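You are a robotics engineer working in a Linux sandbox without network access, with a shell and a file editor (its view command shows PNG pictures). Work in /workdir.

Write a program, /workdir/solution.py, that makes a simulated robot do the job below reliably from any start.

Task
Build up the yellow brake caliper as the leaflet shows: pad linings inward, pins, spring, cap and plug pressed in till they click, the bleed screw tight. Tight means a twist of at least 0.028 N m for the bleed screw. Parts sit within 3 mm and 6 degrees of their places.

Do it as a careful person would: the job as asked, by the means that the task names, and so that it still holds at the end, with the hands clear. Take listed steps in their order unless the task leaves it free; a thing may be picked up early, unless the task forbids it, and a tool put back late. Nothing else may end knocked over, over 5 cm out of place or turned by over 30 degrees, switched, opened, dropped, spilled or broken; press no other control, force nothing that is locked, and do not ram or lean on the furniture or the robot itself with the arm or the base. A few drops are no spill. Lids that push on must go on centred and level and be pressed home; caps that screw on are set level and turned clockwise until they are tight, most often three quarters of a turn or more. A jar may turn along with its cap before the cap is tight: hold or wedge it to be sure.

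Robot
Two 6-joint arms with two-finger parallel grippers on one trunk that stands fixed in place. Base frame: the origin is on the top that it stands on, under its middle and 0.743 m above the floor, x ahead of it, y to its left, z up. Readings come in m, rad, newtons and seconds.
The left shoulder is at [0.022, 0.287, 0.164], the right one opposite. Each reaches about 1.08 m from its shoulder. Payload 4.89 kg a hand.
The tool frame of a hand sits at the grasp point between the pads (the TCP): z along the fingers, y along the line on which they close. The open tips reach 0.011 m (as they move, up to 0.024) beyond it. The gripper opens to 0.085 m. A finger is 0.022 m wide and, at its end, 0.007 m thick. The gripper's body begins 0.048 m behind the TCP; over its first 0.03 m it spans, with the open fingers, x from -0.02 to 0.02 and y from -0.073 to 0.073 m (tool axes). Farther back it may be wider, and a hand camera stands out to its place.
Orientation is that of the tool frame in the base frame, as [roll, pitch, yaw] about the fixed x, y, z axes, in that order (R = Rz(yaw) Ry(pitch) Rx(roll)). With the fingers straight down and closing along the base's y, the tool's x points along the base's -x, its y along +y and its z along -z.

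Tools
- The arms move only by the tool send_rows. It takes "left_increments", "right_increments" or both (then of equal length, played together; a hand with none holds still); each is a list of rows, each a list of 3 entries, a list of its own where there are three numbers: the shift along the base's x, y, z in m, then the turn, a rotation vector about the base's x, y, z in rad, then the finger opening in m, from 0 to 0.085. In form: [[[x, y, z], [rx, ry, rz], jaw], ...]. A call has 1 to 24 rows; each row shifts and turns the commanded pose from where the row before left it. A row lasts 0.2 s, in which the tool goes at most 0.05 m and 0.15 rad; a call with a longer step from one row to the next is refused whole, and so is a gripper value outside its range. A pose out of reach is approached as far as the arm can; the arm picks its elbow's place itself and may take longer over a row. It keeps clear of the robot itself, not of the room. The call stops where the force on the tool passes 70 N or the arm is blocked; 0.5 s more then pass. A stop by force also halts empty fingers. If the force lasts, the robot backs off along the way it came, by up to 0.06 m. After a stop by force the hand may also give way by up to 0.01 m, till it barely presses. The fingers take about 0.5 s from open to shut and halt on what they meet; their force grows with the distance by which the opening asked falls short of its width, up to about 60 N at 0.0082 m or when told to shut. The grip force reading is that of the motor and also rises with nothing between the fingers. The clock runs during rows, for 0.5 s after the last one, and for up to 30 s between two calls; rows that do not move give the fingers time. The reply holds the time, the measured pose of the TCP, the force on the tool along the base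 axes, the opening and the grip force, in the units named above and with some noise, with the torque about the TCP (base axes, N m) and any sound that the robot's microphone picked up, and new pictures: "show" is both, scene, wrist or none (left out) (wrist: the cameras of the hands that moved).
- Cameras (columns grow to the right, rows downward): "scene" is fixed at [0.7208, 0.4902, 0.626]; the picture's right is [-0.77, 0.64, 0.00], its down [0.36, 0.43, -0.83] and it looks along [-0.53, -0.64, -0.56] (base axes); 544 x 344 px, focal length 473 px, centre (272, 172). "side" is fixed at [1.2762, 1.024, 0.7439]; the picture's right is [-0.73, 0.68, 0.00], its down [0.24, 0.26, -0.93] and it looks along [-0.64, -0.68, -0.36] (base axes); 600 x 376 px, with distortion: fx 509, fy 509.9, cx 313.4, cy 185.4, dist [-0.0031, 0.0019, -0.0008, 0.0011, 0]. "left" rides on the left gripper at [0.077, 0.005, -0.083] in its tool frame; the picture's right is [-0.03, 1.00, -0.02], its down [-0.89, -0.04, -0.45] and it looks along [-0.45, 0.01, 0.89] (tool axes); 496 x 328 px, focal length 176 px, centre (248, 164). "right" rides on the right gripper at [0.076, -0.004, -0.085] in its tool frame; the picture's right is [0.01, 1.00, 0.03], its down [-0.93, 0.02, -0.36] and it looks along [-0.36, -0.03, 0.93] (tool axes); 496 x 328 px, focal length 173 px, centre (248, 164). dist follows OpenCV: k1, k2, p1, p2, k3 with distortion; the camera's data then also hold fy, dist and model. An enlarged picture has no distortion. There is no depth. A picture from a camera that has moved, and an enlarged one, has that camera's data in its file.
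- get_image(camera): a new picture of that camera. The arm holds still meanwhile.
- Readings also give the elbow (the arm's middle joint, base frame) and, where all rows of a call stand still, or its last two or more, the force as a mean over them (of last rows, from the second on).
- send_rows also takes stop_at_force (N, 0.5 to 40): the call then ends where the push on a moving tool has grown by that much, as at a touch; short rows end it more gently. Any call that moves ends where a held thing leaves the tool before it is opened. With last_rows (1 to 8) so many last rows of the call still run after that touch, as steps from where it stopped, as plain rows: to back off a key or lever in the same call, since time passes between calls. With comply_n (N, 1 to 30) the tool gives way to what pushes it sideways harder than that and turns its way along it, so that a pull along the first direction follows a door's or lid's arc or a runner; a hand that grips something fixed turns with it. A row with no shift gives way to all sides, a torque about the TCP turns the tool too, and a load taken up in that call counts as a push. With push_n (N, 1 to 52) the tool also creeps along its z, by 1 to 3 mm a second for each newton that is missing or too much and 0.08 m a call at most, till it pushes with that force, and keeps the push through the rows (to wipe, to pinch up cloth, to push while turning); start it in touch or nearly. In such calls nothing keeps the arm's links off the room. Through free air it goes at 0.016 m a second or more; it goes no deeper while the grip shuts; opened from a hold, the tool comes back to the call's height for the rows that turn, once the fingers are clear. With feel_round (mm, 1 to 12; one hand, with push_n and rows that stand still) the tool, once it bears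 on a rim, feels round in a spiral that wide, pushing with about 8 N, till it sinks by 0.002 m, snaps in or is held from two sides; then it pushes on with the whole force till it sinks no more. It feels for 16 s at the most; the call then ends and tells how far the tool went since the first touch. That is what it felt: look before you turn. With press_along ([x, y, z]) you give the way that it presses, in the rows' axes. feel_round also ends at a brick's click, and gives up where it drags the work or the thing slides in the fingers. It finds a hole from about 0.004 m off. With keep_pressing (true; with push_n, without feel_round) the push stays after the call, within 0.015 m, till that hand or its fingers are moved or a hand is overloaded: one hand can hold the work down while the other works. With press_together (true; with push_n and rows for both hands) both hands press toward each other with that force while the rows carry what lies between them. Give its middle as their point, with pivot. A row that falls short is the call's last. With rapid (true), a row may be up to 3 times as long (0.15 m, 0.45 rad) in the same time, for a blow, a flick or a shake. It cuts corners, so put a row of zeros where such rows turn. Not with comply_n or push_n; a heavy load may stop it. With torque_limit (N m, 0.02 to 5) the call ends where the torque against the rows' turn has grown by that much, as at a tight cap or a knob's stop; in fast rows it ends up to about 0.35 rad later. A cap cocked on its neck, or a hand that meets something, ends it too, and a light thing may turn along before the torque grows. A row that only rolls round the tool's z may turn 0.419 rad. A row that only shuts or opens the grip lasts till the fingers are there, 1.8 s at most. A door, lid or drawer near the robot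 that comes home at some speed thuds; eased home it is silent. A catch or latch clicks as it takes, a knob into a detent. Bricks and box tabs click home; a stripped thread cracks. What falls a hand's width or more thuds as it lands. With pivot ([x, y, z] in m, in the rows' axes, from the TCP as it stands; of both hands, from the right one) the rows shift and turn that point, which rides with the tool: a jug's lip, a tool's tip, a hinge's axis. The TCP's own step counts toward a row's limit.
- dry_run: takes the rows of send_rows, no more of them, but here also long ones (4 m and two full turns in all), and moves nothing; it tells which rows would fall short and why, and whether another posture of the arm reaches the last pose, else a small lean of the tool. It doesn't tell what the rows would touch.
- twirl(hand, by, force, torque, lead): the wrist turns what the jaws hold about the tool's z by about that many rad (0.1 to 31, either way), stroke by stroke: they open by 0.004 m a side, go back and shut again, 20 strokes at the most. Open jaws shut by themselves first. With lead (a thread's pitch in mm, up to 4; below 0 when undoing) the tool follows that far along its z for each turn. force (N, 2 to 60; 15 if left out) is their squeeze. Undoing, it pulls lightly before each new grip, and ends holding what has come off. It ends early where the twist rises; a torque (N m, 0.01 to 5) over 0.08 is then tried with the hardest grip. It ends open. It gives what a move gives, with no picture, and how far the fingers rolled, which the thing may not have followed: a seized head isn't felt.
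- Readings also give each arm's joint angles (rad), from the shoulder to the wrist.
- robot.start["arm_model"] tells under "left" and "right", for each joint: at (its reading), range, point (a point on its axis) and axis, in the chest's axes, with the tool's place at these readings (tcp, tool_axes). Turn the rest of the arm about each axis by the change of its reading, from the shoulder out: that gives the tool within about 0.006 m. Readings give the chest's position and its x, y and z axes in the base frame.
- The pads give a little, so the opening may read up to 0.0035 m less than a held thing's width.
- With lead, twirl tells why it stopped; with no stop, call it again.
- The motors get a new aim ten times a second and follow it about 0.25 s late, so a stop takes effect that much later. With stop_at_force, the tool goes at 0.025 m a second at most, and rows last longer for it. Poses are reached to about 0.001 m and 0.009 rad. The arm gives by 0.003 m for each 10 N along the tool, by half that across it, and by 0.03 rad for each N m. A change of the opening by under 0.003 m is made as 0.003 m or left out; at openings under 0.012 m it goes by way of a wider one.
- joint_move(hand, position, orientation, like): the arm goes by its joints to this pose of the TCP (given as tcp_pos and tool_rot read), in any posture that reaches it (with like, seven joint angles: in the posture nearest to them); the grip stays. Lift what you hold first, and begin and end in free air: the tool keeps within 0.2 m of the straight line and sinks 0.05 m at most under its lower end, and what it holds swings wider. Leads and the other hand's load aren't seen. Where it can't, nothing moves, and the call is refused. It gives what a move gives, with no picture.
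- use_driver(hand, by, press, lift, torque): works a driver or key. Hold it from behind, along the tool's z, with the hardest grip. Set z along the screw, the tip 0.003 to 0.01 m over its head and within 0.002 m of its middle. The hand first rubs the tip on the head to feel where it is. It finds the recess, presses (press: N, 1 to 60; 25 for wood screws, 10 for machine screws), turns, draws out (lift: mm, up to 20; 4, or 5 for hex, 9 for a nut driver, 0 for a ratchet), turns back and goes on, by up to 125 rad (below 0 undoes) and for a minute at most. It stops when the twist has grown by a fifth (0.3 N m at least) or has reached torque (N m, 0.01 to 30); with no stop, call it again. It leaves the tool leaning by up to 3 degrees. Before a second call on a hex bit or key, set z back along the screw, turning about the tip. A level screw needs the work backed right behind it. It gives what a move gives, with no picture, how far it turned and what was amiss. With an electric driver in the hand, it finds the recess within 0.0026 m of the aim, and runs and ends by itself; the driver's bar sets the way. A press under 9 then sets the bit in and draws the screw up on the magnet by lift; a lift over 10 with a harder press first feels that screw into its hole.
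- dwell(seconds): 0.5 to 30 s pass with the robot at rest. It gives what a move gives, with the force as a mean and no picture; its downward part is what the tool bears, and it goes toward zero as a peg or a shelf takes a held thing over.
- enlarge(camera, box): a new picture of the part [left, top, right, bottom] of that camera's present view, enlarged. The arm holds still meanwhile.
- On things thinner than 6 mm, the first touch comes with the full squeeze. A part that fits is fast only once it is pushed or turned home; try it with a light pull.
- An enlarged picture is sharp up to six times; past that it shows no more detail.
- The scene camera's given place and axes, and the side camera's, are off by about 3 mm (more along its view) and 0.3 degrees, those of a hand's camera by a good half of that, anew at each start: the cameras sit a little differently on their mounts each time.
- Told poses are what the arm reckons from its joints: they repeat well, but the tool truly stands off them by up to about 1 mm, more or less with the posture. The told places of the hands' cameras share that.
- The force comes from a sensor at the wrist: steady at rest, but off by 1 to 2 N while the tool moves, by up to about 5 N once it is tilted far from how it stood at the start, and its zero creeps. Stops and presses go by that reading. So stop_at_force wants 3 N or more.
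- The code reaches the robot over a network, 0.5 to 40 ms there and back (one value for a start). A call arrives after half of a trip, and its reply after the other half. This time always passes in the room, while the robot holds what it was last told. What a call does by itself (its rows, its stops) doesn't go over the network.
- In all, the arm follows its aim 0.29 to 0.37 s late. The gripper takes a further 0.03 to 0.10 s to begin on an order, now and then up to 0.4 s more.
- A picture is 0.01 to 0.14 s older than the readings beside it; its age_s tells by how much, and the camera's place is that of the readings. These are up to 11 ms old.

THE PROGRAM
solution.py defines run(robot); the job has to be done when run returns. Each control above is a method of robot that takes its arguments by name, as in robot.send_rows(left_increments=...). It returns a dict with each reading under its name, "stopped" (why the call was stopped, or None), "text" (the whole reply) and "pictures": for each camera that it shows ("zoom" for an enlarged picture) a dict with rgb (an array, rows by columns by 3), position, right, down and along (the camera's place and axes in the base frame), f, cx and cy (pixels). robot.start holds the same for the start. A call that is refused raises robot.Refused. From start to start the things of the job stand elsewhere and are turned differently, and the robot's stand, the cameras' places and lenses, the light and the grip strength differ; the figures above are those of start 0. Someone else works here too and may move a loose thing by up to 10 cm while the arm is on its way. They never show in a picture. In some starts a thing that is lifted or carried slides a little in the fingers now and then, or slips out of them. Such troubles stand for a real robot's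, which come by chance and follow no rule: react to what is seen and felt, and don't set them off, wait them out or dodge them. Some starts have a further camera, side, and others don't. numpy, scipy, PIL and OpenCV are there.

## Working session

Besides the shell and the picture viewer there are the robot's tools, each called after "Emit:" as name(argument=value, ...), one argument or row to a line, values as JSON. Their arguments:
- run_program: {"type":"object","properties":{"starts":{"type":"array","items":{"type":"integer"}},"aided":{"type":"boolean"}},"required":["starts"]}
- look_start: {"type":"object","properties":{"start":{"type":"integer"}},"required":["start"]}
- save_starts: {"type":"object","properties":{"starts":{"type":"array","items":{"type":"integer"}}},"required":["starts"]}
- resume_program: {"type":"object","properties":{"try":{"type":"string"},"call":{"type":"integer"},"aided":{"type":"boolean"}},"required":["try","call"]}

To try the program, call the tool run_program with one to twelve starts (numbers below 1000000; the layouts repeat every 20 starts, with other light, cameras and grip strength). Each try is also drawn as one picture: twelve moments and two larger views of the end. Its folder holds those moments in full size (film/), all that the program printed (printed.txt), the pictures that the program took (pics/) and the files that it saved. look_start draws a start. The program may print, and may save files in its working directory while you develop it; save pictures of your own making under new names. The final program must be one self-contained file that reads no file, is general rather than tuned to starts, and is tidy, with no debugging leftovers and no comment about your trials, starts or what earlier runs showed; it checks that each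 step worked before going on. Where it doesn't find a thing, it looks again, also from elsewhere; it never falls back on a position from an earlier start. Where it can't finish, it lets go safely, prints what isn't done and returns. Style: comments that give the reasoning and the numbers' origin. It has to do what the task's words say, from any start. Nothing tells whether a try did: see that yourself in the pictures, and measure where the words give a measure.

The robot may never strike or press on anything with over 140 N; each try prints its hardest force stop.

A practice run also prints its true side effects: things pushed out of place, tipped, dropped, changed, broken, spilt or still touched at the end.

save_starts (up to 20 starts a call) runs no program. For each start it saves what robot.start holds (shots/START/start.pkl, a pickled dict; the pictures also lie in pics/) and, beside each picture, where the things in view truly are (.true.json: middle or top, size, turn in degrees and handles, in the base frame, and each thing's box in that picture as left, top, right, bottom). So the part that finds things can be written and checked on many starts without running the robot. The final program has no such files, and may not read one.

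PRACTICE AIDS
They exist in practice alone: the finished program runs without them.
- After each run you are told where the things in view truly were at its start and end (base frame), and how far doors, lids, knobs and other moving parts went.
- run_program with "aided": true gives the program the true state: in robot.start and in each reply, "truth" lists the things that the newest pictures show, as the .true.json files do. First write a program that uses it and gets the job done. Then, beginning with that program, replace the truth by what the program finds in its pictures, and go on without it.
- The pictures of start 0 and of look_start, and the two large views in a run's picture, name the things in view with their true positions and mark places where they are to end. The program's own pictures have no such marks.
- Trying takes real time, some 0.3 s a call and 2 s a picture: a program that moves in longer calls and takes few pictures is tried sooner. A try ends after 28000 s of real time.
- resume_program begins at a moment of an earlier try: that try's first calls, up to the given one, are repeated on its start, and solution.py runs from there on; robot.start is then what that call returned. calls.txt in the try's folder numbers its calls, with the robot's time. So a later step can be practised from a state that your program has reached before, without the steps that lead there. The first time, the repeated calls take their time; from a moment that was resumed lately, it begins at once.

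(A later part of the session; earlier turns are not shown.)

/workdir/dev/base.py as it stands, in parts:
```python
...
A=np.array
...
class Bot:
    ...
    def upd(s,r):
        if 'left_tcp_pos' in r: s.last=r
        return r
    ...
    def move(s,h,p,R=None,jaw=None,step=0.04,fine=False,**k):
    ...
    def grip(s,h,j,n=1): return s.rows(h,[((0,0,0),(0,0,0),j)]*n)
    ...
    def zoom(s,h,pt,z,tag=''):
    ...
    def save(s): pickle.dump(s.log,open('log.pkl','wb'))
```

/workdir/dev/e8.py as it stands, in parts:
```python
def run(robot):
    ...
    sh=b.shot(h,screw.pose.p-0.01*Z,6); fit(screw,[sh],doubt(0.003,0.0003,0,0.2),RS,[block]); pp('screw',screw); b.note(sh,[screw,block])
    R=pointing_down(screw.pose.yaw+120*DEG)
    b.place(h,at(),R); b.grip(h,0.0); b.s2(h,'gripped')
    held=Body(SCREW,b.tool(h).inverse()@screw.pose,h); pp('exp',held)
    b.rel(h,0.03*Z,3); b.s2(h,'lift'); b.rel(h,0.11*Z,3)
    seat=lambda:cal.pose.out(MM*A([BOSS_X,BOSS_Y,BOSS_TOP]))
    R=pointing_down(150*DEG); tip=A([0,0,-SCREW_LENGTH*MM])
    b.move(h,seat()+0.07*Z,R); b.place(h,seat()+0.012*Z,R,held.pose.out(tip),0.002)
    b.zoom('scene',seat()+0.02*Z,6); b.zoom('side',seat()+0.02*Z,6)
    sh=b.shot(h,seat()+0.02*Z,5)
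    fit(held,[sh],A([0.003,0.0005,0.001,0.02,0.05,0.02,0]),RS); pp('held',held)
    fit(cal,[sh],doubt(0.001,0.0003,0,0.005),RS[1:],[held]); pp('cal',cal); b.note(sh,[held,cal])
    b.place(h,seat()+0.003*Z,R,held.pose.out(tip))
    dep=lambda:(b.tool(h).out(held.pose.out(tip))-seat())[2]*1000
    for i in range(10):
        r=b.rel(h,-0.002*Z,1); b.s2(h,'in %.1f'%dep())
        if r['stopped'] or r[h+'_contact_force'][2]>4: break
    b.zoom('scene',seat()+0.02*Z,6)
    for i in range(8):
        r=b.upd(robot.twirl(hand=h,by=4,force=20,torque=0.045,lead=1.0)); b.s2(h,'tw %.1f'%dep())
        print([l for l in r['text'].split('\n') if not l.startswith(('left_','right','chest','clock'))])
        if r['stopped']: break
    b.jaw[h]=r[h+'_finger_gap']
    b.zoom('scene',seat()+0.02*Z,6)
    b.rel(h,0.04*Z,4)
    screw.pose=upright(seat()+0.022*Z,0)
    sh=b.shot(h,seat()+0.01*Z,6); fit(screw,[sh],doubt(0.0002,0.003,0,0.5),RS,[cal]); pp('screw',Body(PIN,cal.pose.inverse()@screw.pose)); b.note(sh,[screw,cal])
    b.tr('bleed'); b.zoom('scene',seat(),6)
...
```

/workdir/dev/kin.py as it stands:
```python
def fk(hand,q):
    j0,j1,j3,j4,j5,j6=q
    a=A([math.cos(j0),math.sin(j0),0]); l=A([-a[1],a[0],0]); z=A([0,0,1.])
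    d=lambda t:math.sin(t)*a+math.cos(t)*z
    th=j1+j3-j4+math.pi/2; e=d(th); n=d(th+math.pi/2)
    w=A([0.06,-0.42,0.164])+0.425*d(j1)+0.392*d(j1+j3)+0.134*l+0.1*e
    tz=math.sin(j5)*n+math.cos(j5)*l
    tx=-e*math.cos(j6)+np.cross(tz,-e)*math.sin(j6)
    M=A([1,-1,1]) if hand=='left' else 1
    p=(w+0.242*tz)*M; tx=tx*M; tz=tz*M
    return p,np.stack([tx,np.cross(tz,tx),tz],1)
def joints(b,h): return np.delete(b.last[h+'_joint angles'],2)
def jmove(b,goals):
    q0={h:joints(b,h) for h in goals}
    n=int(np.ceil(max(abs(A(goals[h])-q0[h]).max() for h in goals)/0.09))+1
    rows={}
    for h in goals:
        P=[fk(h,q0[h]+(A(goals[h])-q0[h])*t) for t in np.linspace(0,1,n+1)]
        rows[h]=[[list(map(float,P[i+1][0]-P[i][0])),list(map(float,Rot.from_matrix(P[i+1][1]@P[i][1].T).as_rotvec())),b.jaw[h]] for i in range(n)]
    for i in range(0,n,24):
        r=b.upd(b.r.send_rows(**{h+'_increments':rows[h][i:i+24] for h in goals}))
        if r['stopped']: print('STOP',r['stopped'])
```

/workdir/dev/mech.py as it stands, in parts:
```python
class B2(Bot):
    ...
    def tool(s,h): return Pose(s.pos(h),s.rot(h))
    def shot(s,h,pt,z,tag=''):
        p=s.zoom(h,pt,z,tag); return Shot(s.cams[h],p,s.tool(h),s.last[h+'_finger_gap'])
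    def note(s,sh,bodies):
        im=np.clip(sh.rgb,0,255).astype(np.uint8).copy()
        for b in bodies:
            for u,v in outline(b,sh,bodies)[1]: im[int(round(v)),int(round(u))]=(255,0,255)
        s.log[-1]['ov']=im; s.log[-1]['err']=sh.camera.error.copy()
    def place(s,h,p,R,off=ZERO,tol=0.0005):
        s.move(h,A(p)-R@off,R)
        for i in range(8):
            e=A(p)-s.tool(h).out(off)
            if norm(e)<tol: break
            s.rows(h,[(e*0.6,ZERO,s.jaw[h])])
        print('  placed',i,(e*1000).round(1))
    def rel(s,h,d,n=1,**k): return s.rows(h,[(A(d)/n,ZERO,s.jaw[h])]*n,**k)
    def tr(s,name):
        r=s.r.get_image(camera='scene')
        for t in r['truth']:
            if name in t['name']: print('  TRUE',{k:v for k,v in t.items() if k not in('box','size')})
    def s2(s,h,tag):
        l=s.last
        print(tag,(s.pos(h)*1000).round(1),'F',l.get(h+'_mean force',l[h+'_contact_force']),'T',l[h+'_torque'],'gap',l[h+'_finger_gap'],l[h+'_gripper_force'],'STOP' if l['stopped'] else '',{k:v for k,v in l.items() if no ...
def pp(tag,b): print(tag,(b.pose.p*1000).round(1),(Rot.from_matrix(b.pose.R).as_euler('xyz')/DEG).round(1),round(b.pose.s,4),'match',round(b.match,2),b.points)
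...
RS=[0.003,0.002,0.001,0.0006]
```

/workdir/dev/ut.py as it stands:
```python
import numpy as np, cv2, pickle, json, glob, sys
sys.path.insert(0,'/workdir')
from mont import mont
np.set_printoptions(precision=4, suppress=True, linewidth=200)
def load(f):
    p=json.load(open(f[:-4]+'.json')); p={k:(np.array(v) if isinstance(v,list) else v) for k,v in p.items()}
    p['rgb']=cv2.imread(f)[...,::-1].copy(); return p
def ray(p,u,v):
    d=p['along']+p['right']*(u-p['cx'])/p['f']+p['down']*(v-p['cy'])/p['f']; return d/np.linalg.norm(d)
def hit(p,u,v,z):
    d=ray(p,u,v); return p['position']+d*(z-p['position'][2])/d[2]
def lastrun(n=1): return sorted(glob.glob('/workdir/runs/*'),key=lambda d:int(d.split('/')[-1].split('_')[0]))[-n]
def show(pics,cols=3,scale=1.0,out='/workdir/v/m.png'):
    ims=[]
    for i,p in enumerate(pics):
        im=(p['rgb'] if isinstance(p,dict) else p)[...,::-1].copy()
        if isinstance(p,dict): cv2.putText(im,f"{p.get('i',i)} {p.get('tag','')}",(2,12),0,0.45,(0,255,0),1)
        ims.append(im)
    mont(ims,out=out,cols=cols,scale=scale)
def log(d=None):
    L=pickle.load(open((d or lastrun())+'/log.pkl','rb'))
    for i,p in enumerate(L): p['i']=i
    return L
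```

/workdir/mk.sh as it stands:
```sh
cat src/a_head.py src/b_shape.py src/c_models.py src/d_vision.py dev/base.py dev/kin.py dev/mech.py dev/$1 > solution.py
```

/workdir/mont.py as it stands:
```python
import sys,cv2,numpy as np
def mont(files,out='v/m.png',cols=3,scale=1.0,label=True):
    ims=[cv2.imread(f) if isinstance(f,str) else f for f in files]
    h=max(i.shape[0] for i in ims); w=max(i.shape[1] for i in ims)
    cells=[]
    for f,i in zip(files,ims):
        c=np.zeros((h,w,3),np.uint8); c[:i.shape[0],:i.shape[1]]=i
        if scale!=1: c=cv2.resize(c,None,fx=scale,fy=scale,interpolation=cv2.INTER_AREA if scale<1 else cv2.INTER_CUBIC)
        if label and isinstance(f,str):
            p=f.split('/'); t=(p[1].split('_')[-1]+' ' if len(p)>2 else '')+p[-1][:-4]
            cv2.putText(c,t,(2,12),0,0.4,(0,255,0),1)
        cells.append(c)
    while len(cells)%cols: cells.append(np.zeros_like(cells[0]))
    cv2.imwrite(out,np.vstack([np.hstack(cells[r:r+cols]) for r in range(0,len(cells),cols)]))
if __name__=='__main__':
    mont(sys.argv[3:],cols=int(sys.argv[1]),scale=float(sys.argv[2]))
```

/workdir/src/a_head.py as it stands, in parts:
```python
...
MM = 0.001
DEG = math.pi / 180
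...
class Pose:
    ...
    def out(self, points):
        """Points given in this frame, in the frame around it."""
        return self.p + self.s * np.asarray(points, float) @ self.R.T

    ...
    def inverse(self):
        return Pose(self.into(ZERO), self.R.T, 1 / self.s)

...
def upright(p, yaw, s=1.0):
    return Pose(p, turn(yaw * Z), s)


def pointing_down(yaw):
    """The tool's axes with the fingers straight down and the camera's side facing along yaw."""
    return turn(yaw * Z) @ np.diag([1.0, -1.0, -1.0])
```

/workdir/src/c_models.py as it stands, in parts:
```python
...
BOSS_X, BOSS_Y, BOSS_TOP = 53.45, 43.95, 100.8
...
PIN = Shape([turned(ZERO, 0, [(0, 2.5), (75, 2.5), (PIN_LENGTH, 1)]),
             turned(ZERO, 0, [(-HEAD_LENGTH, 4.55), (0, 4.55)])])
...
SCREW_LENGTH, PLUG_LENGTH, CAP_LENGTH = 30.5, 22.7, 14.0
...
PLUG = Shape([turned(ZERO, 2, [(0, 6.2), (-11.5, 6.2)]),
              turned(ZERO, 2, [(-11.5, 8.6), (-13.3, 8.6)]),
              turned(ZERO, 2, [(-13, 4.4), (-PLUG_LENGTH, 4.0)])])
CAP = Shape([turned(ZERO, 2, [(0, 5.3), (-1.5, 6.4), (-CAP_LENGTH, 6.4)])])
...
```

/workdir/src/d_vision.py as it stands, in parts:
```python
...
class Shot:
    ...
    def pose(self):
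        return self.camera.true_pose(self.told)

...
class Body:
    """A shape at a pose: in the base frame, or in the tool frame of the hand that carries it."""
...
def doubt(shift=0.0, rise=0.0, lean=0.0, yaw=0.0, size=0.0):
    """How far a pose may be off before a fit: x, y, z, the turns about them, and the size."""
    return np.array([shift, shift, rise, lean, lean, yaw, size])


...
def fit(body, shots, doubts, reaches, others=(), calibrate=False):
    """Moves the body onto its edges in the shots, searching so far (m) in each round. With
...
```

View /workdir/v/m.png

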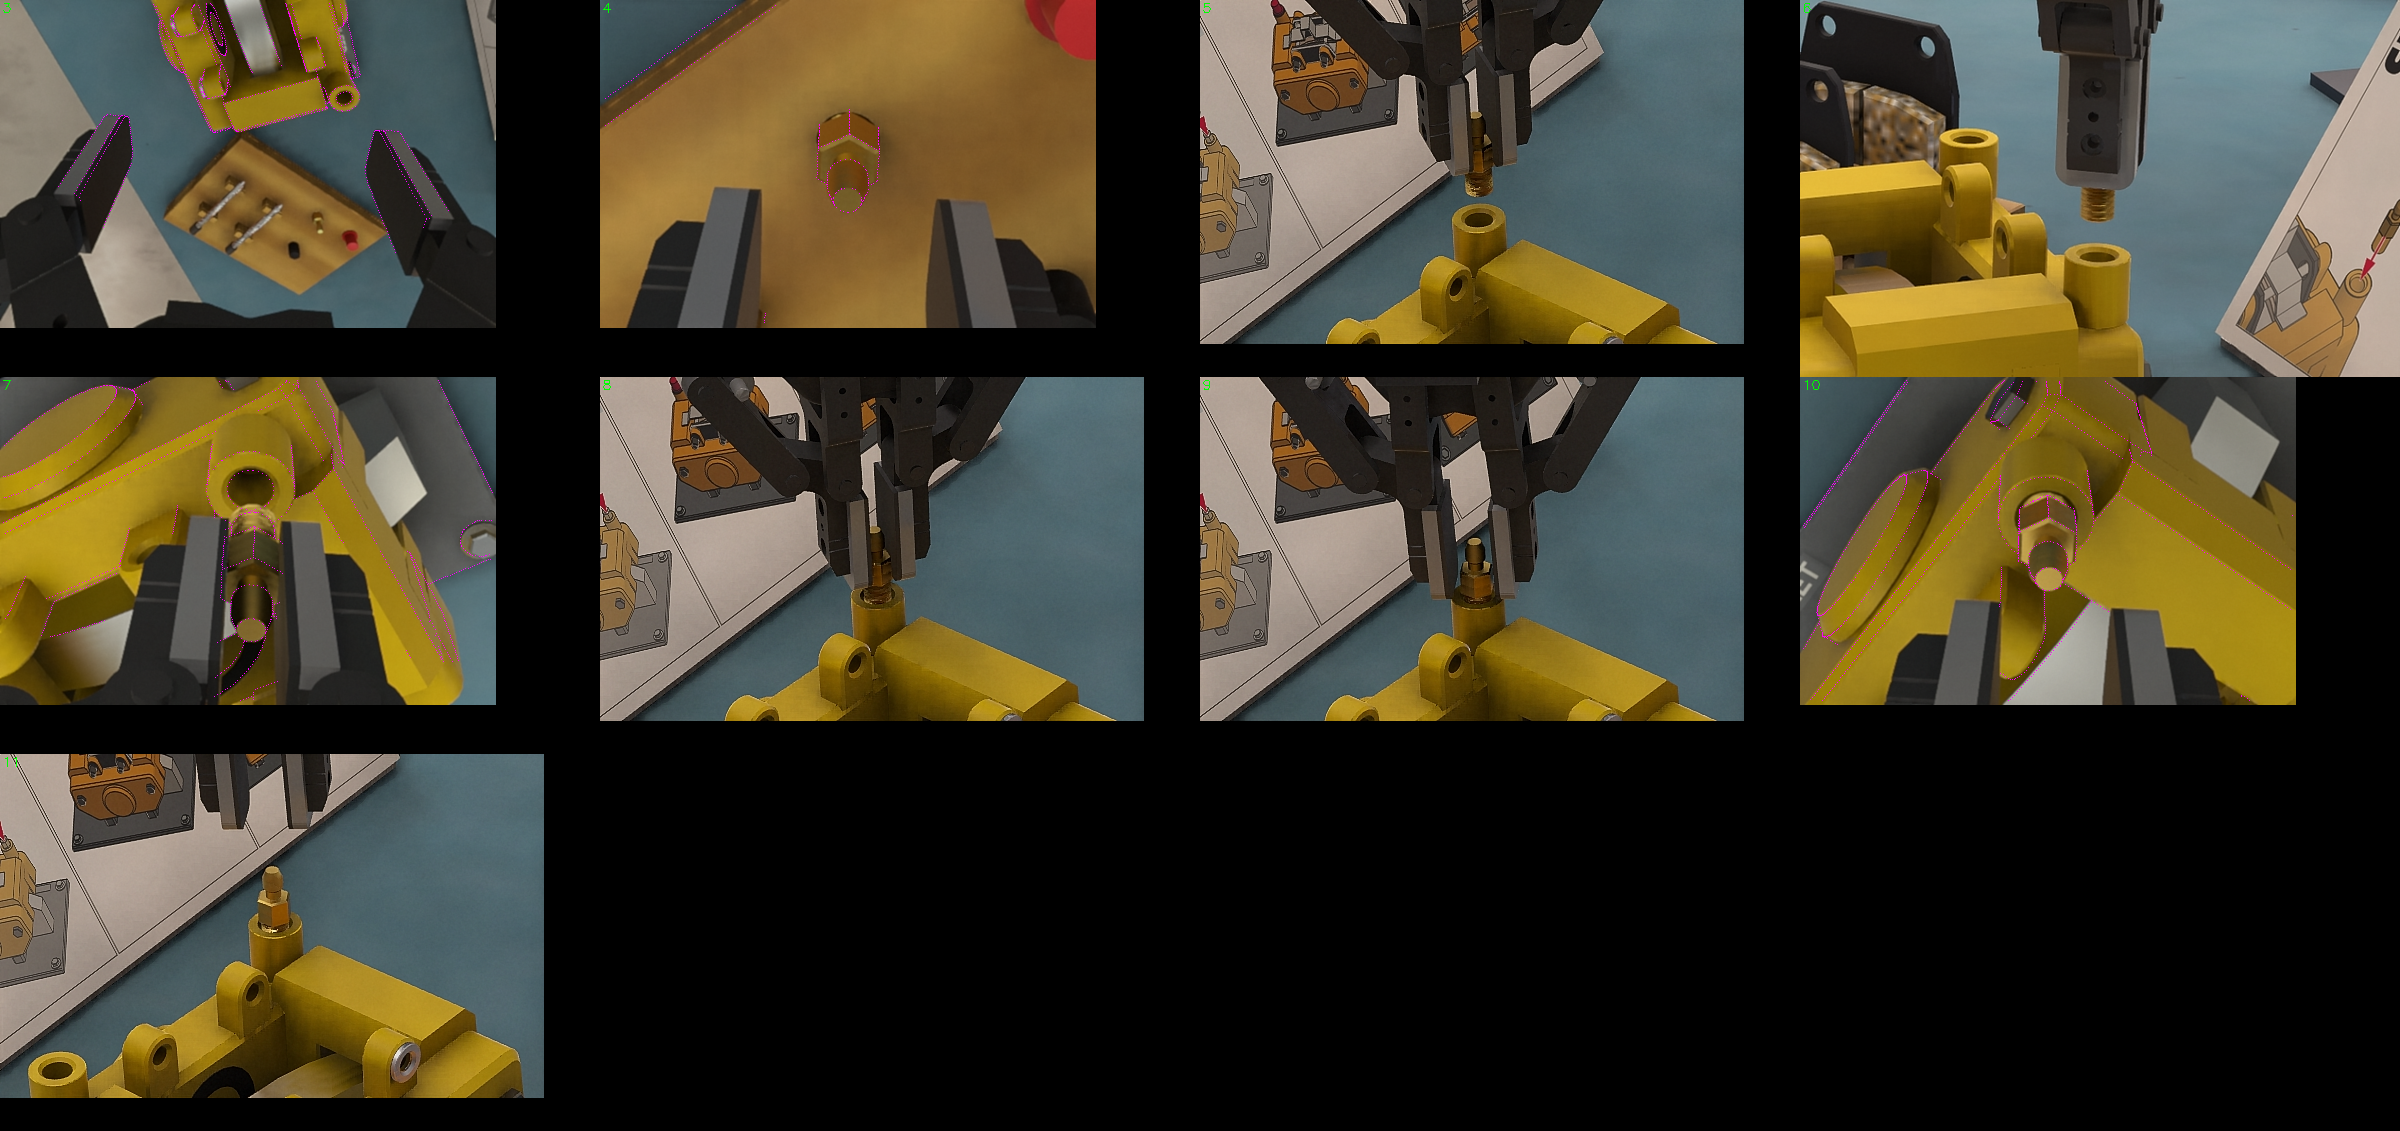

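```bash
cd /workdir && python3 - <<'E'
s=open('dev/e8.py').read()
i=s.index("    for i in range(8):\n        r=b.upd(robot.twirl")
s=s[:i]+'''    for by,tq in [(28,0.045),(12,0.045),(3,0.045),(3,0.06),(3,0.08),(3,0.12),(3,0.2)]:
        r=b.upd(robot.twirl(hand=h,by=by,force=20,torque=tq,lead=1.0)); b.s2(h,'tw %.1f'%dep())
        print(tq,[l for l in r['text'].split('\\n') if not l.startswith(('left_','right','chest','clock'))])
    b.jaw[h]=r[h+'_finger_gap']
    b.rel(h,0.04*Z,4)
    screw.pose=upright(seat()+0.021*Z,0)
    sh=b.shot(h,seat()+0.01*Z,6); fit(screw,[sh],doubt(0.0002,0.003,0,0.5),RS,[cal]); pp('screw',Body(PIN,cal.pose.inverse()@screw.pose)); b.note(sh,[screw,cal])
    b.tr('bleed')
    for name,shape,p,deep,length,goal in (('plug',PLUG,block.pose.out(MM*A([71.75,42.7,32.1])),0.0095,PLUG_LENGTH,cal.pose.out(MM*A([-BOSS_X,BOSS_Y,BOSS_TOP]))),('cap',CAP,[0.506,0.131,0.028],0.009,CAP_LENGTH,screw.pose.p)):
        b.rel(h,0.04*Z,2)
        part=Body(shape,upright(p,0)); R=pointing_down(150*DEG)
        at=lambda:part.pose.p+(0.0243-deep)*Z
        b.move(h,at()+0.16*Z,R,0.028); b.move(h,at()+0.03*Z,R)
        sh=b.shot(h,part.pose.p-0.01*Z,6); fit(part,[sh],doubt(0.003,0.0003,0,0),RS,[block]); pp(name,part); b.note(sh,[part,block])
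        b.place(h,at(),R); b.grip(h,0.0); b.s2(h,'gripped')
        held=Body(shape,b.tool(h).inverse()@part.pose,h); pp('exp',held)
        b.rel(h,0.03*Z,3); b.s2(h,'lift'); b.rel(h,0.13*Z,3)
        tip=A([0,0,-length*MM])
        b.move(h,goal+0.07*Z,R); b.place(h,goal+0.012*Z,R,held.pose.out(tip),0.002)
        b.zoom('scene',goal+0.02*Z,6); b.zoom('side',goal+0.02*Z,6)
        sh=b.shot(h,goal+0.02*Z,5)
        fit(held,[sh],A([0.003,0.0005,0.001,0.02,0.05,0,0]),RS); pp('held',held); b.note(sh,[held])
        b.place(h,goal+0.002*Z,R,held.pose.out(tip))
        dep=lambda:(b.tool(h).out(held.pose.out(tip))-goal)[2]*1000
        for i in range(14):
            r=b.rel(h,-0.002*Z,1); b.s2(h,'in %.1f'%dep())
            if r['stopped'] or r[h+'_contact_force'][2]>25: break
        b.grip(h,0.028); b.rel(h,0.04*Z,4); b.tr(name); b.zoom('scene',goal,6); b.zoom(h,goal,6,'done')
    b.save()
'''
s=s.replace("    b.zoom('scene',seat()+0.02*Z,6); b.zoom('side',seat()+0.02*Z,6)\n","").replace("    b.zoom('scene',seat()+0.02*Z,6)\n","")
open('dev/e9.py','w').write(s)
E
sh mk.sh e9.py
```

```text
(no output)
```

Emit:
run_program(
  starts=[2],
  aided=true,
)

```text
start 2: the program ran to its end; ended at 307 s after 122 calls; force stops 0; side effects: none; picture: runs/013_start2/film.png
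truly, at the start (base frame, m): caliper pad middle [0.452, -0.355, 0.044], turned 127.0 degrees; caliper pad middle [0.399, -0.395, 0.044], turned 127.0 degrees; pad pin middle [0.564, 0.041, 0.026], turned 125.0 degrees; pad pin middle [0.537, 0.08, 0.026], turned 125.0 degrees; pad spring middle [0.376, -0.259, 0.008], turned 113.0 degrees; bleed screw middle [0.47, 0.092, 0.019], turned 55.0 degrees; dust cap middle [0.506, 0.131, 0.021], turned 46.0 degrees; inlet plug middle [0.443, 0.131, 0.016], turned 153.0 degrees; small parts block middle [0.519, 0.097, 0.011], turned 125.0 degrees; leaflet middle [0.175, -0.053, 0.12], turned 88.0 degrees; pad rack middle [0.426, -0.375, 0.009], turned 127.0 degrees
truly, at the end (base frame, m): caliper pad middle [0.452, -0.355, 0.044], turned 127.0 degrees; caliper pad middle [0.399, -0.395, 0.044], turned 127.0 degrees; pad pin middle [0.564, 0.041, 0.026], turned 125.0 degrees; pad pin middle [0.537, 0.08, 0.026], turned 125.0 degrees; pad spring middle [0.376, -0.259, 0.008], turned 113.0 degrees; bleed screw middle [0.423, -0.1, 0.101], turned 103.0 degrees; dust cap middle [0.423, -0.1, 0.113], turned 47.0 degrees; inlet plug middle [0.425, -0.207, 0.098], turned 153.0 degrees; leaflet middle [0.206, -0.065, 0.12], turned 96.0 degrees; small parts block middle [0.519, 0.096, 0.011], turned 125.0 degrees; pad rack middle [0.426, -0.375, 0.009], turned 127.0 degrees
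.03, 0.02] gap 0.0125 95.7  
in -7.9 [ 424.6 -206.6  125.9] F [-0.4, 0.5, 4.8] T [-0.02, -0.02, 0.02] gap 0.0125 95.7  
in -8.1 [ 424.8 -206.8  125.7] F [-0.8, 1.0, 8.6] T [0.03, -0.03, 0.03] gap 0.0125 95.5  
in -8.9 [ 424.6 -206.5  124.9] F [-1.7, 2.7, 11.5] T [0.08, 0.04, 0.03] gap 0.0125 95.4  {'heard': 'snap'}
in -8.9 [ 424.5 -206.6  124.9] F [-2.6, 3.0, 15.1] T [0.13, 0.05, 0.02] gap 0.0125 95.3  
in -8.9 [ 424.5 -206.6  124.9] F [-3.3, 3.9, 19.1] T [0.06, 0.08, 0.02] gap 0.0125 95.6  
in -8.9 [ 424.5 -206.6  124.9] F [-4.3, 5.2, 23.9] T [0.12, 0.05, 0.02] gap 0.0125 95.9  
in -8.9 [ 424.5 -206.6  124.9] F [-4.7, 6.0, 27.5] T [0.16, 0.12, 0.02] gap 0.0125 95.2  
  TRUE {'name': 'inlet plug', 'centre': [0.425, -0.207, 0.098], 'yaw': 153.0, 'tilt': 0, 'foot_top_z': [0.087, 0.11]}
cap [506.5 130.2  28. ] [-0. -0.  0.] 1.0 match 0.69 218
  placed 0 [-0.  -0.3 -0.3]
gripped [506.8 130.7  43.2] F [0.1, 0.33, 0.06] T [-0.05, 0.07, 0.02] gap 0.0073 95.3  
exp [ 0.  -0.6 15.2] [179.9  -0.  150.1] 1.0 match 0.0 0
lift [506.7 130.9  73.2] F [0.6, 0.1, -1.2] T [-0.02, 0.1, 0.01] gap 0.0073 95.7  
  placed 0 [-0.2 -0.1  0.7]
held [-0.3 -0.6 15.2] [179.9  -0.  150.1] 1.0 match 0.13 72
  placed 7 [ 0.5 -0.2 -0.3]
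in 0.3 [422.8 -99.  146.2] F [-0.1, 0.7, 0.2] T [-0.08, 0.01, 0.0] gap 0.0127 95.9  
in -1.9 [422.9 -99.1 144. ] F [0.0, 0.3, -0.1] T [-0.03, 0.02, 0.02] gap 0.0127 95.8  
in -3.2 [423.  -99.3 142.7] F [0.7, -1.0, 1.2] T [-0.05, 0.02, 0.01] gap 0.0127 95.7  
in -5.6 [423.3 -99.8 140.3] F [1.1, -1.7, 1.3] T [-0.02, 0.01, 0.01] gap 0.0127 96.2  
in -6.8 [423.3 -99.9 139.1] F [2.8, -3.3, 1.8] T [-0.1, 0.0, 0.01] gap 0.0127 95.9  
in -9.0 [423.3 -99.7 136.9] F [3.0, -3.6, 2.2] T [-0.09, -0.02, 0.03] gap 0.0127 95.5  
in -10.1 [423.2 -99.8 135.8] F [2.7, -3.4, 4.5] T [-0.05, 0.03, 0.03] gap 0.0127 96.0  
in -10.2 [423.2 -99.8 135.7] F [1.5, -2.5, 9.0] T [-0.02, 0.0, 0.03] gap 0.0127 95.8  
in -10.4 [423.3 -99.8 135.5] F [1.1, -1.5, 13.3] T [0.02, 0.09, 0.03] gap 0.0127 96.1  
in -11.4 [ 423.6 -100.1  134.5] F [0.1, -0.9, 16.7] T [0.0, 0.09, 0.02] gap 0.0127 95.7  {'heard': 'snap'}
in -11.4 [ 423.6 -100.2  134.5] F [-0.9, -0.2, 20.4] T [0.06, 0.08, 0.01] gap 0.0127 95.8  
in -11.4 [ 423.6 -100.2  134.5] F [-1.5, 1.2, 25.0] T [0.01, 0.15, 0.02] gap 0.0127 96.0  
in -11.4 [ 423.6 -100.2  134.5] F [-2.2, 2.2, 29.3] T [0.05, 0.19, 0.02] gap 0.0127 96.4  
  TRUE {'name': 'dust cap', 'centre': [0.423, -0.1, 0.113], 'yaw': 47.0, 'tilt': 0, 'foot_top_z': [0.106, 0.12]}
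```

```bash
cd /workdir && cat runs/013_start2/printed.txt | cut -c1-300 | sed -n 14,52p; cd dev && python3 -c "
from ut import *
L=log(); P=[{**p,'rgb':p.get('ov',p['rgb'])} for p in L if 'ov' in p or p['cam'] in('scene','side') or p['tag']]
show(P[4:],cols=5,scale=0.8)"
```

```text
in -2.3 [ 423.2 -100.5  131.3] F [0.2, 0.1, -0.3] T [-0.01, 0.03, 0.03] gap 0.0105 95.8  
in -3.6 [ 423.3 -100.4  130. ] F [1.1, 0.4, 1.6] T [0.15, 0.07, 0.03] gap 0.0105 95.7  
in -3.6 [ 423.3 -100.3  130. ] F [-0.5, 1.4, 7.4] T [0.12, 0.08, 0.03] gap 0.0105 95.6  
tw -6.5 [ 422.5 -100.3  127.1] F [0.38, 0.5, -0.26] T [0.0, -0.02, 0.02] gap 0.016 0.0  {'fingers rolled': 18.5, 'strokes': 7}
0.045 ['fingers rolled: 18.5', 'strokes: 7']
tw -8.4 [423.6 -99.8 125.2] F [0.21, -0.13, -0.06] T [-0.03, 0.01, -0.01] gap 0.016 0.1  {'fingers rolled': 12.008, 'strokes': 5}
0.045 ['fingers rolled: 12.008', 'strokes: 5']
tw -8.5 [ 422.8 -100.2  125.1] F [0.08, 0.16, -0.37] T [0.0, 0.02, 0.0] gap 0.016 0.0  {'fingers rolled': 3.002, 'strokes': 3}
0.045 ['fingers rolled: 3.002', 'strokes: 3']
tw -9.1 [423.4 -99.8 124.5] F [-0.37, -0.11, -0.35] T [-0.01, -0.05, 0.02] gap 0.016 0.2  {'fingers rolled': 3.002, 'strokes': 3}
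0.06 ['fingers rolled: 3.002', 'strokes: 3']
tw -9.6 [423.4 -99.7 124. ] F [-0.2, -0.01, -0.39] T [-0.02, -0.01, 0.02] gap 0.016 0.1  {'fingers rolled': 3.002, 'strokes': 3}
0.08 ['fingers rolled: 3.002', 'strokes: 3']
tw -10.3 [ 423.9 -100.1  123.3] F [-0.03, -0.02, -0.26] T [0.0, -0.01, 0.0] gap 0.016 0.0  {'fingers rolled': 3.002, 'strokes': 2}
0.12 ['fingers rolled: 3.002', 'strokes: 2']
tw -10.6 [ 423.7 -100.   123. ] F [0.16, -0.21, -0.67] T [0.03, 0.05, 0.02] gap 0.016 0.1 STOP {'fingers rolled': 0.175, 'strokes': 2}
0.2 ['fingers rolled: 0.175', 'strokes: 2', 'stopped: the twist at the wrist rose to the torque asked for']
screw [ 53.5  43.6 121.5] [  -0.     0.  -108.9] 1.0015 match 0.0 0
  TRUE {'name': 'bleed screw', 'centre': [0.423, -0.1, 0.101], 'yaw': 103.0, 'tilt': 0, 'foot_top_z': [0.086, 0.116]}
plug [443.1 130.7  27.6] [-0. -0. -0.] 1.0 match 0.9 266
  placed 1 [ 0.4  0.  -0.1]
gripped [442.8 130.8  42.5] F [0.36, 0.37, 0.14] T [-0.03, 0.03, 0.04] gap 0.0125 95.6  
exp [-0.3  0.2 14.9] [-179.7   -0.1  150.1] 1.0 match 0.0 0
lift [442.4 131.   72.5] F [0.4, 0.4, -0.4] T [-0.05, 0.07, 0.01] gap 0.0125 95.6  
  placed 0 [1.2 0.6 0.2]
held [-0.3  0.2 15. ] [-180.     0.6  150.1] 1.0 match 0.51 200
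  placed 0 [-0.2  0.  -0. ]
in -0.3 [ 424.4 -206.5  133.5] F [0.2, 0.3, 0.1] T [-0.03, 0.04, 0.02] gap 0.0125 95.6  
in -2.5 [ 424.5 -206.4  131.3] F [-0.3, 0.1, 0.1] T [0.0, -0.03, 0.02] gap 0.0125 95.3  
in -4.3 [ 424.5 -206.4  129.5] F [0.2, 0.4, -0.1] T [-0.05, 0.05, 0.02] gap 0.0125 95.5  
in -6.4 [ 424.4 -206.4  127.4] F [-0.1, 0.3, 0.1] T [-0.02, 0.0, 0.02] gap 0.0125 95.5  
in -7.9 [ 424.5 -206.5  125.9] F [-0.6, 0.4, 3.1] T [0.02, -0.03, 0.02] gap 0.0125 95.7  
in -7.9 [ 424.6 -206.6  125.9] F [-0.4, 0.5, 4.8] T [-0.02, -0.02, 0.02] gap 0.0125 95.7  
in -8.1 [ 424.8 -206.8  125.7] F [-0.8, 1.0, 8.6] T [0.03, -0.03, 0.03] gap 0.0125 95.5  
in -8.9 [ 424.6 -206.5  124.9] F [-1.7, 2.7, 11.5] T [0.08, 0.04, 0.03] gap 0.0125 95.4  {'heard': 'snap'}
in -8.9 [ 424.5 -206.6  124.9] F [-2.6, 3.0, 15.1] T [0.13, 0.05, 0.02] gap 0.0125 95.3  
in -8.9 [ 424.5 -206.6  124.9] F [-3.3, 3.9, 19.1] T [0.06, 0.08, 0.02] gap 0.0125 95.6  
in -8.9 [ 424.5 -206.6  124.9] F [-4.3, 5.2, 23.9] T [0.12, 0.05, 0.02] gap 0.0125 95.9  
in -8.9 [ 424.5 -206.6  124.9] F [-4.7, 6.0, 27.5] T [0.16, 0.12, 0.02] gap 0.0125 95.2  
```

View /workdir/v/m.png

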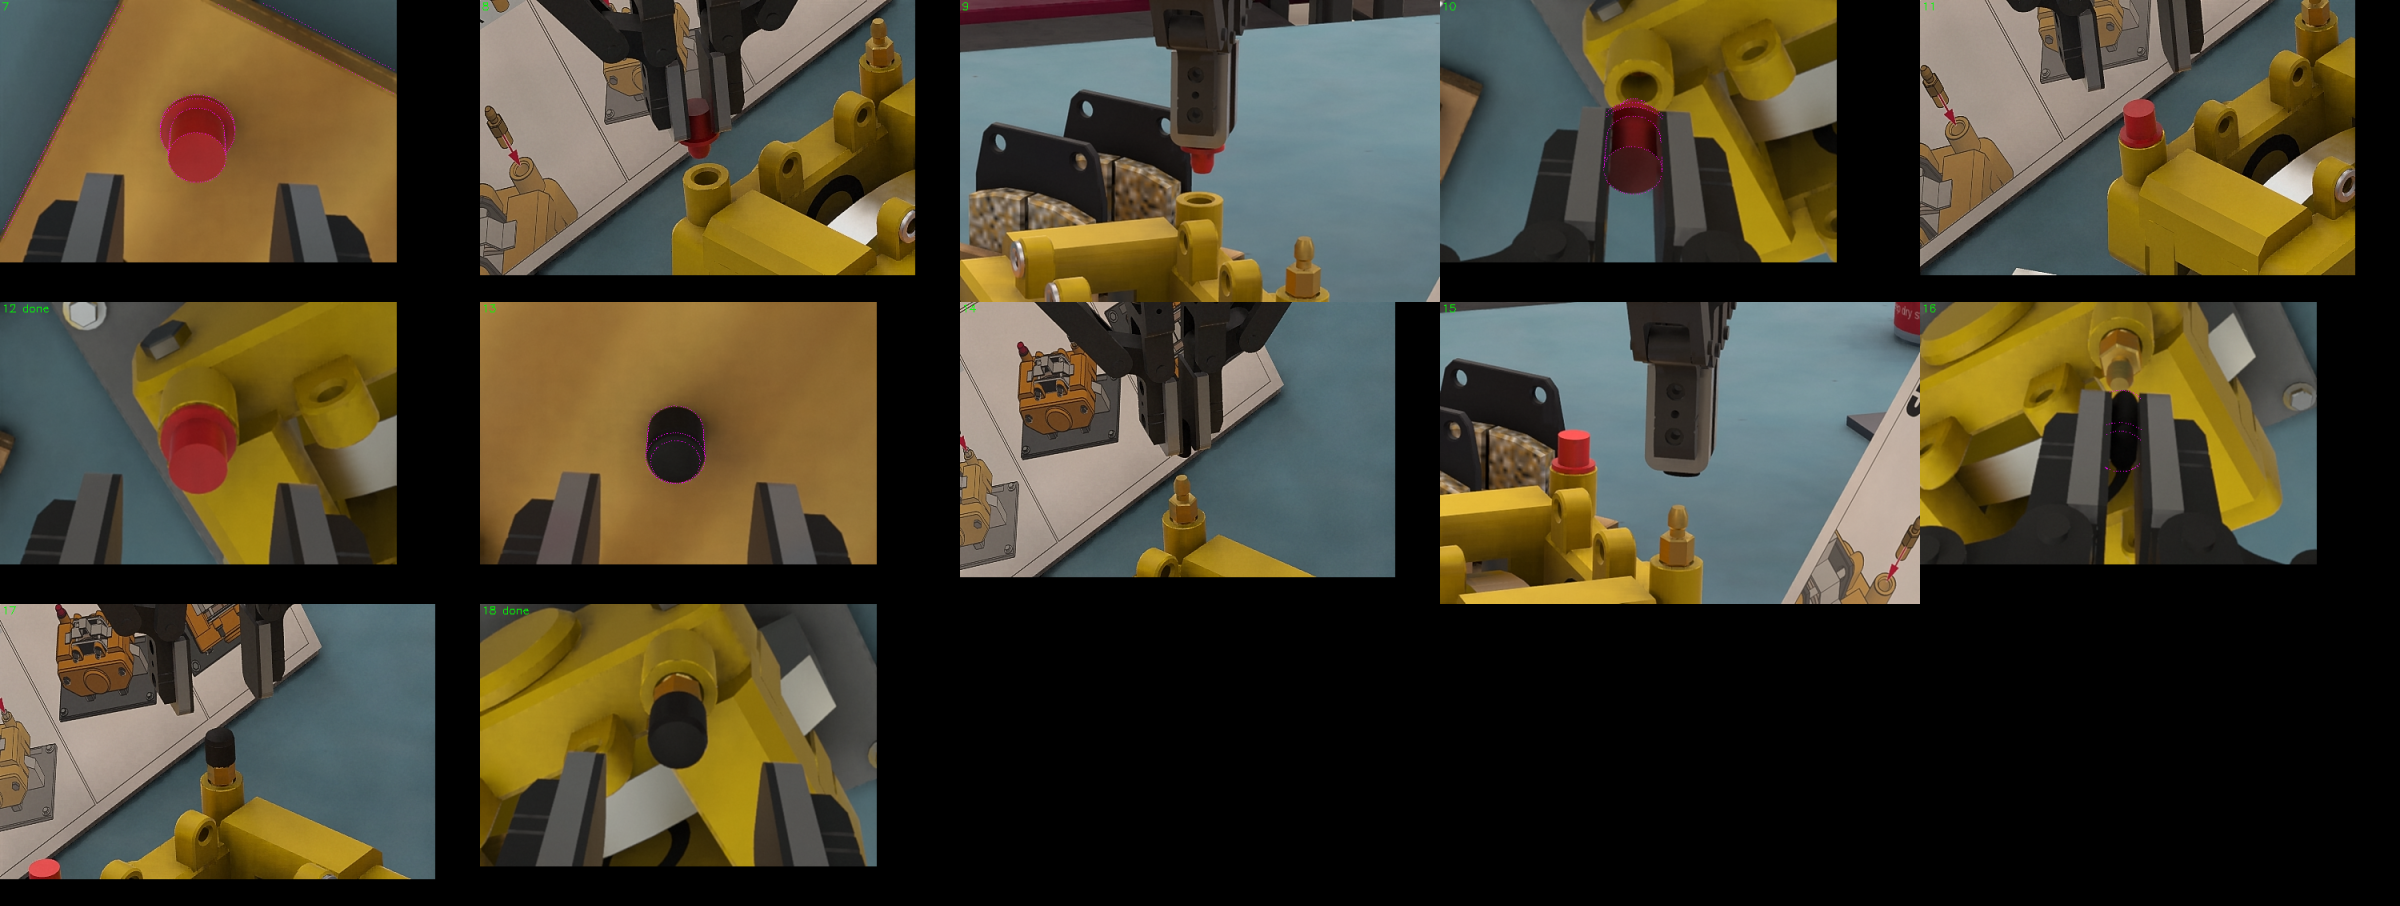

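```bash
cd /workdir && python3 - <<'E'
s=open('dev/e8.py').read()
i=s.index("    for i in range(8):\n        r=b.upd(robot.twirl")
s=s[:i]+'''    for k in range(6):
        r=b.upd(robot.twirl(hand=h,by=31,force=30,torque=0.06,lead=1.0)); b.s2(h,'tw %.1f'%dep()); print(r['clock'],r[h+'_joint angles'][6],r['stopped'])
        if r['stopped']: break
    b.jaw[h]=r[h+'_finger_gap']
    screw.pose=upright(seat()+0.020*Z,b.tool(h).yaw)
    def see():
        sh=b.shot(h,seat()+0.01*Z,6); fit(screw,[sh],doubt(0.0002,0.003,0,0.5),RS,[cal]); pp('screw',Body(PIN,cal.pose.inverse()@screw.pose)); b.note(sh,[screw,cal])
    see()
    for tq in (0.06,0.08,0.1,0.15,0.2,0.3,0.5,1.0):
        r=b.upd(robot.twirl(hand=h,by=2,force=30,torque=tq,lead=1.0)); print(tq,r['fingers rolled'],r['stopped'],r.get('heard'),r['clock'],r[h+'_joint angles'][6]); see()
    b.jaw[h]=r[h+'_finger_gap']
    b.rel(h,0.04*Z,4); b.tr('bleed')
    b.save()
'''
s=s.replace("    b.zoom('scene',seat()+0.02*Z,6); b.zoom('side',seat()+0.02*Z,6)\n","").replace("    b.zoom('scene',seat()+0.02*Z,6)\n","")
open('dev/e10.py','w').write(s)
E
sh mk.sh e10.py
```

```text
(no output)
```

Emit:
run_program(
  starts=[2],
  aided=true,
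)

```text
start 2: the program ran to its end; ended at 312 s after 63 calls; force stops 0; side effects: none; picture: runs/014_start2/film.png
truly, at the start (base frame, m): caliper pad middle [0.452, -0.355, 0.044], turned 127.0 degrees; caliper pad middle [0.399, -0.395, 0.044], turned 127.0 degrees; pad pin middle [0.564, 0.041, 0.026], turned 125.0 degrees; pad pin middle [0.537, 0.08, 0.026], turned 125.0 degrees; pad spring middle [0.376, -0.259, 0.008], turned 113.0 degrees; bleed screw middle [0.47, 0.092, 0.019], turned 55.0 degrees; dust cap middle [0.506, 0.131, 0.021], turned 46.0 degrees; inlet plug middle [0.443, 0.131, 0.016], turned 153.0 degrees; small parts block middle [0.519, 0.097, 0.011], turned 125.0 degrees; leaflet middle [0.175, -0.053, 0.12], turned 88.0 degrees; pad rack middle [0.426, -0.375, 0.009], turned 127.0 degrees
truly, at the end (base frame, m): caliper pad middle [0.452, -0.355, 0.044], turned 127.0 degrees; caliper pad middle [0.399, -0.395, 0.044], turned 127.0 degrees; pad pin middle [0.564, 0.041, 0.026], turned 125.0 degrees; pad pin middle [0.537, 0.08, 0.026], turned 125.0 degrees; pad spring middle [0.376, -0.259, 0.008], turned 113.0 degrees; bleed screw middle [0.423, -0.1, 0.101], turned 92.0 degrees; dust cap middle [0.506, 0.131, 0.021], turned 46.0 degrees; inlet plug middle [0.443, 0.131, 0.016], turned 153.0 degrees; leaflet middle [0.206, -0.066, 0.12], turned 96.0 degrees; small parts block middle [0.519, 0.097, 0.011], turned 125.0 degrees; pad rack middle [0.426, -0.375, 0.009], turned 127.0 degrees
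 match 0.76 183
  placed 7 [-0.3 -0.2 -0.6]
gripped [469.9  91.8  39.8] F [0.21, 0.24, -0.25] T [-0.05, 0.02, -0.01] gap 0.0105 94.9  
exp [-0.2  0.7  5.7] [-179.9    0.   120.2] 1.0 match 0.0 0
lift [469.4  92.5  70.1] F [0.5, 0.2, -1.0] T [-0.03, 0.07, 0.01] gap 0.0105 95.4  
  placed 0 [-0.1 -0.5  0.5]
held [-0.1 -0.2  5.4] [-176.1   -2.   120.2] 1.0 match 0.58 226
cal [ 467.6 -152.4   -4.5] [-0.1  0.  91. ] 0.9973 match 0.59 1156
  placed 3 [-0.   0.3 -0.3]
in 1.1 [ 424.8 -101.   132.9] F [0.5, 0.3, -0.3] T [-0.05, 0.06, 0.02] gap 0.0105 95.4  
in 0.3 [ 424.6 -101.   132.1] F [-1.4, 1.1, 2.7] T [0.01, 0.11, 0.03] gap 0.0105 95.7  
in -0.6 [ 424.2 -100.2  131.2] F [-4.3, 1.3, 5.9] T [0.01, 0.13, 0.01] gap 0.0105 95.3  
tw -5.3 [ 423.3 -100.   126.5] F [0.19, 0.52, -0.67] T [-0.06, -0.01, -0.02] gap 0.016 0.2  {'fingers rolled': 18.5, 'strokes': 7}
100.0 -2.574 None
tw -8.2 [ 423.  -100.1  123.6] F [0.34, 0.39, -0.44] T [-0.04, 0.03, 0.0] gap 0.016 0.1  {'fingers rolled': 15.708, 'strokes': 6}
159.5 -2.581 None
tw -10.1 [ 423.1 -100.2  121.7] F [0.46, 0.12, -0.37] T [-0.03, 0.09, 0.01] gap 0.016 0.0 STOP {'fingers rolled': 8.622, 'strokes': 5}
206.0 -0.991 the twist at the wrist rose to the torque asked for
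screw [ 53.4  43.6 121.5] [ 0.1 -0.   2.4] 1.0027 match 0.0 0
0.06 0.017 the twist at the wrist rose to the torque asked for None 217.8 -1.086
screw [ 53.4  43.6 121.4] [ 0.1 -0.   1.7] 1.0027 match 0.0 0
0.08 0.017 the twist at the wrist rose to the torque asked for None 229.6 -1.213
screw [ 53.3  43.4 121.3] [ 0.1 -0.   2.8] 1.0027 match 0.0 0
0.1 0.017 the twist at the wrist rose to the torque asked for None 241.2 -1.368
screw [ 53.2  43.3 121.5] [ 0.1 -0.   3.5] 1.0027 match 0.0 0
0.15 0.017 the twist at the wrist rose to the torque asked for None 252.9 -1.536
screw [ 53.1  43.2 121.1] [ 0.1 -0.   3.7] 1.0027 match 0.0 0
0.2 0.157 the twist at the wrist rose to the torque asked for None 264.8 -1.857
screw [ 53.2  43.3 121.5] [ 0.1 -0.   2.4] 1.0027 match 0.0 0
0.3 0.017 the twist at the wrist rose to the torque asked for None 276.6 -1.976
screw [ 53.2  43.3 121. ] [ 0.1 -0.   2.5] 1.0027 match 0.0 0
0.5 0.105 the twist at the wrist rose to the torque asked for None 288.6 -2.143
screw [ 53.2  43.3 121.5] [ 0.1 -0.   3.9] 1.0027 match 0.0 0
1.0 2.007 None None 310.6 -2.018
screw [ 53.1  43.2 121.6] [ 0.1 -0.   0.5] 1.0027 match 0.0 0
  TRUE {'name': 'bleed screw', 'centre': [0.423, -0.1, 0.101], 'yaw': 92.0, 'tilt': 0, 'foot_top_z': [0.086, 0.116]}
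```

```bash
cd /workdir && cat runs/014_start2/printed.txt | cut -c1-200 | sed -n 14,26p
```

```text
in -0.6 [ 424.2 -100.2  131.2] F [-4.3, 1.3, 5.9] T [0.01, 0.13, 0.01] gap 0.0105 95.3  
tw -5.3 [ 423.3 -100.   126.5] F [0.19, 0.52, -0.67] T [-0.06, -0.01, -0.02] gap 0.016 0.2  {'fingers rolled': 18.5, 'strokes': 7}
100.0 -2.574 None
tw -8.2 [ 423.  -100.1  123.6] F [0.34, 0.39, -0.44] T [-0.04, 0.03, 0.0] gap 0.016 0.1  {'fingers rolled': 15.708, 'strokes': 6}
159.5 -2.581 None
tw -10.1 [ 423.1 -100.2  121.7] F [0.46, 0.12, -0.37] T [-0.03, 0.09, 0.01] gap 0.016 0.0 STOP {'fingers rolled': 8.622, 'strokes': 5}
206.0 -0.991 the twist at the wrist rose to the torque asked for
screw [ 53.4  43.6 121.5] [ 0.1 -0.   2.4] 1.0027 match 0.0 0
0.06 0.017 the twist at the wrist rose to the torque asked for None 217.8 -1.086
screw [ 53.4  43.6 121.4] [ 0.1 -0.   1.7] 1.0027 match 0.0 0
0.08 0.017 the twist at the wrist rose to the torque asked for None 229.6 -1.213
screw [ 53.3  43.4 121.3] [ 0.1 -0.   2.8] 1.0027 match 0.0 0
0.1 0.017 the twist at the wrist rose to the torque asked for None 241.2 -1.368
```

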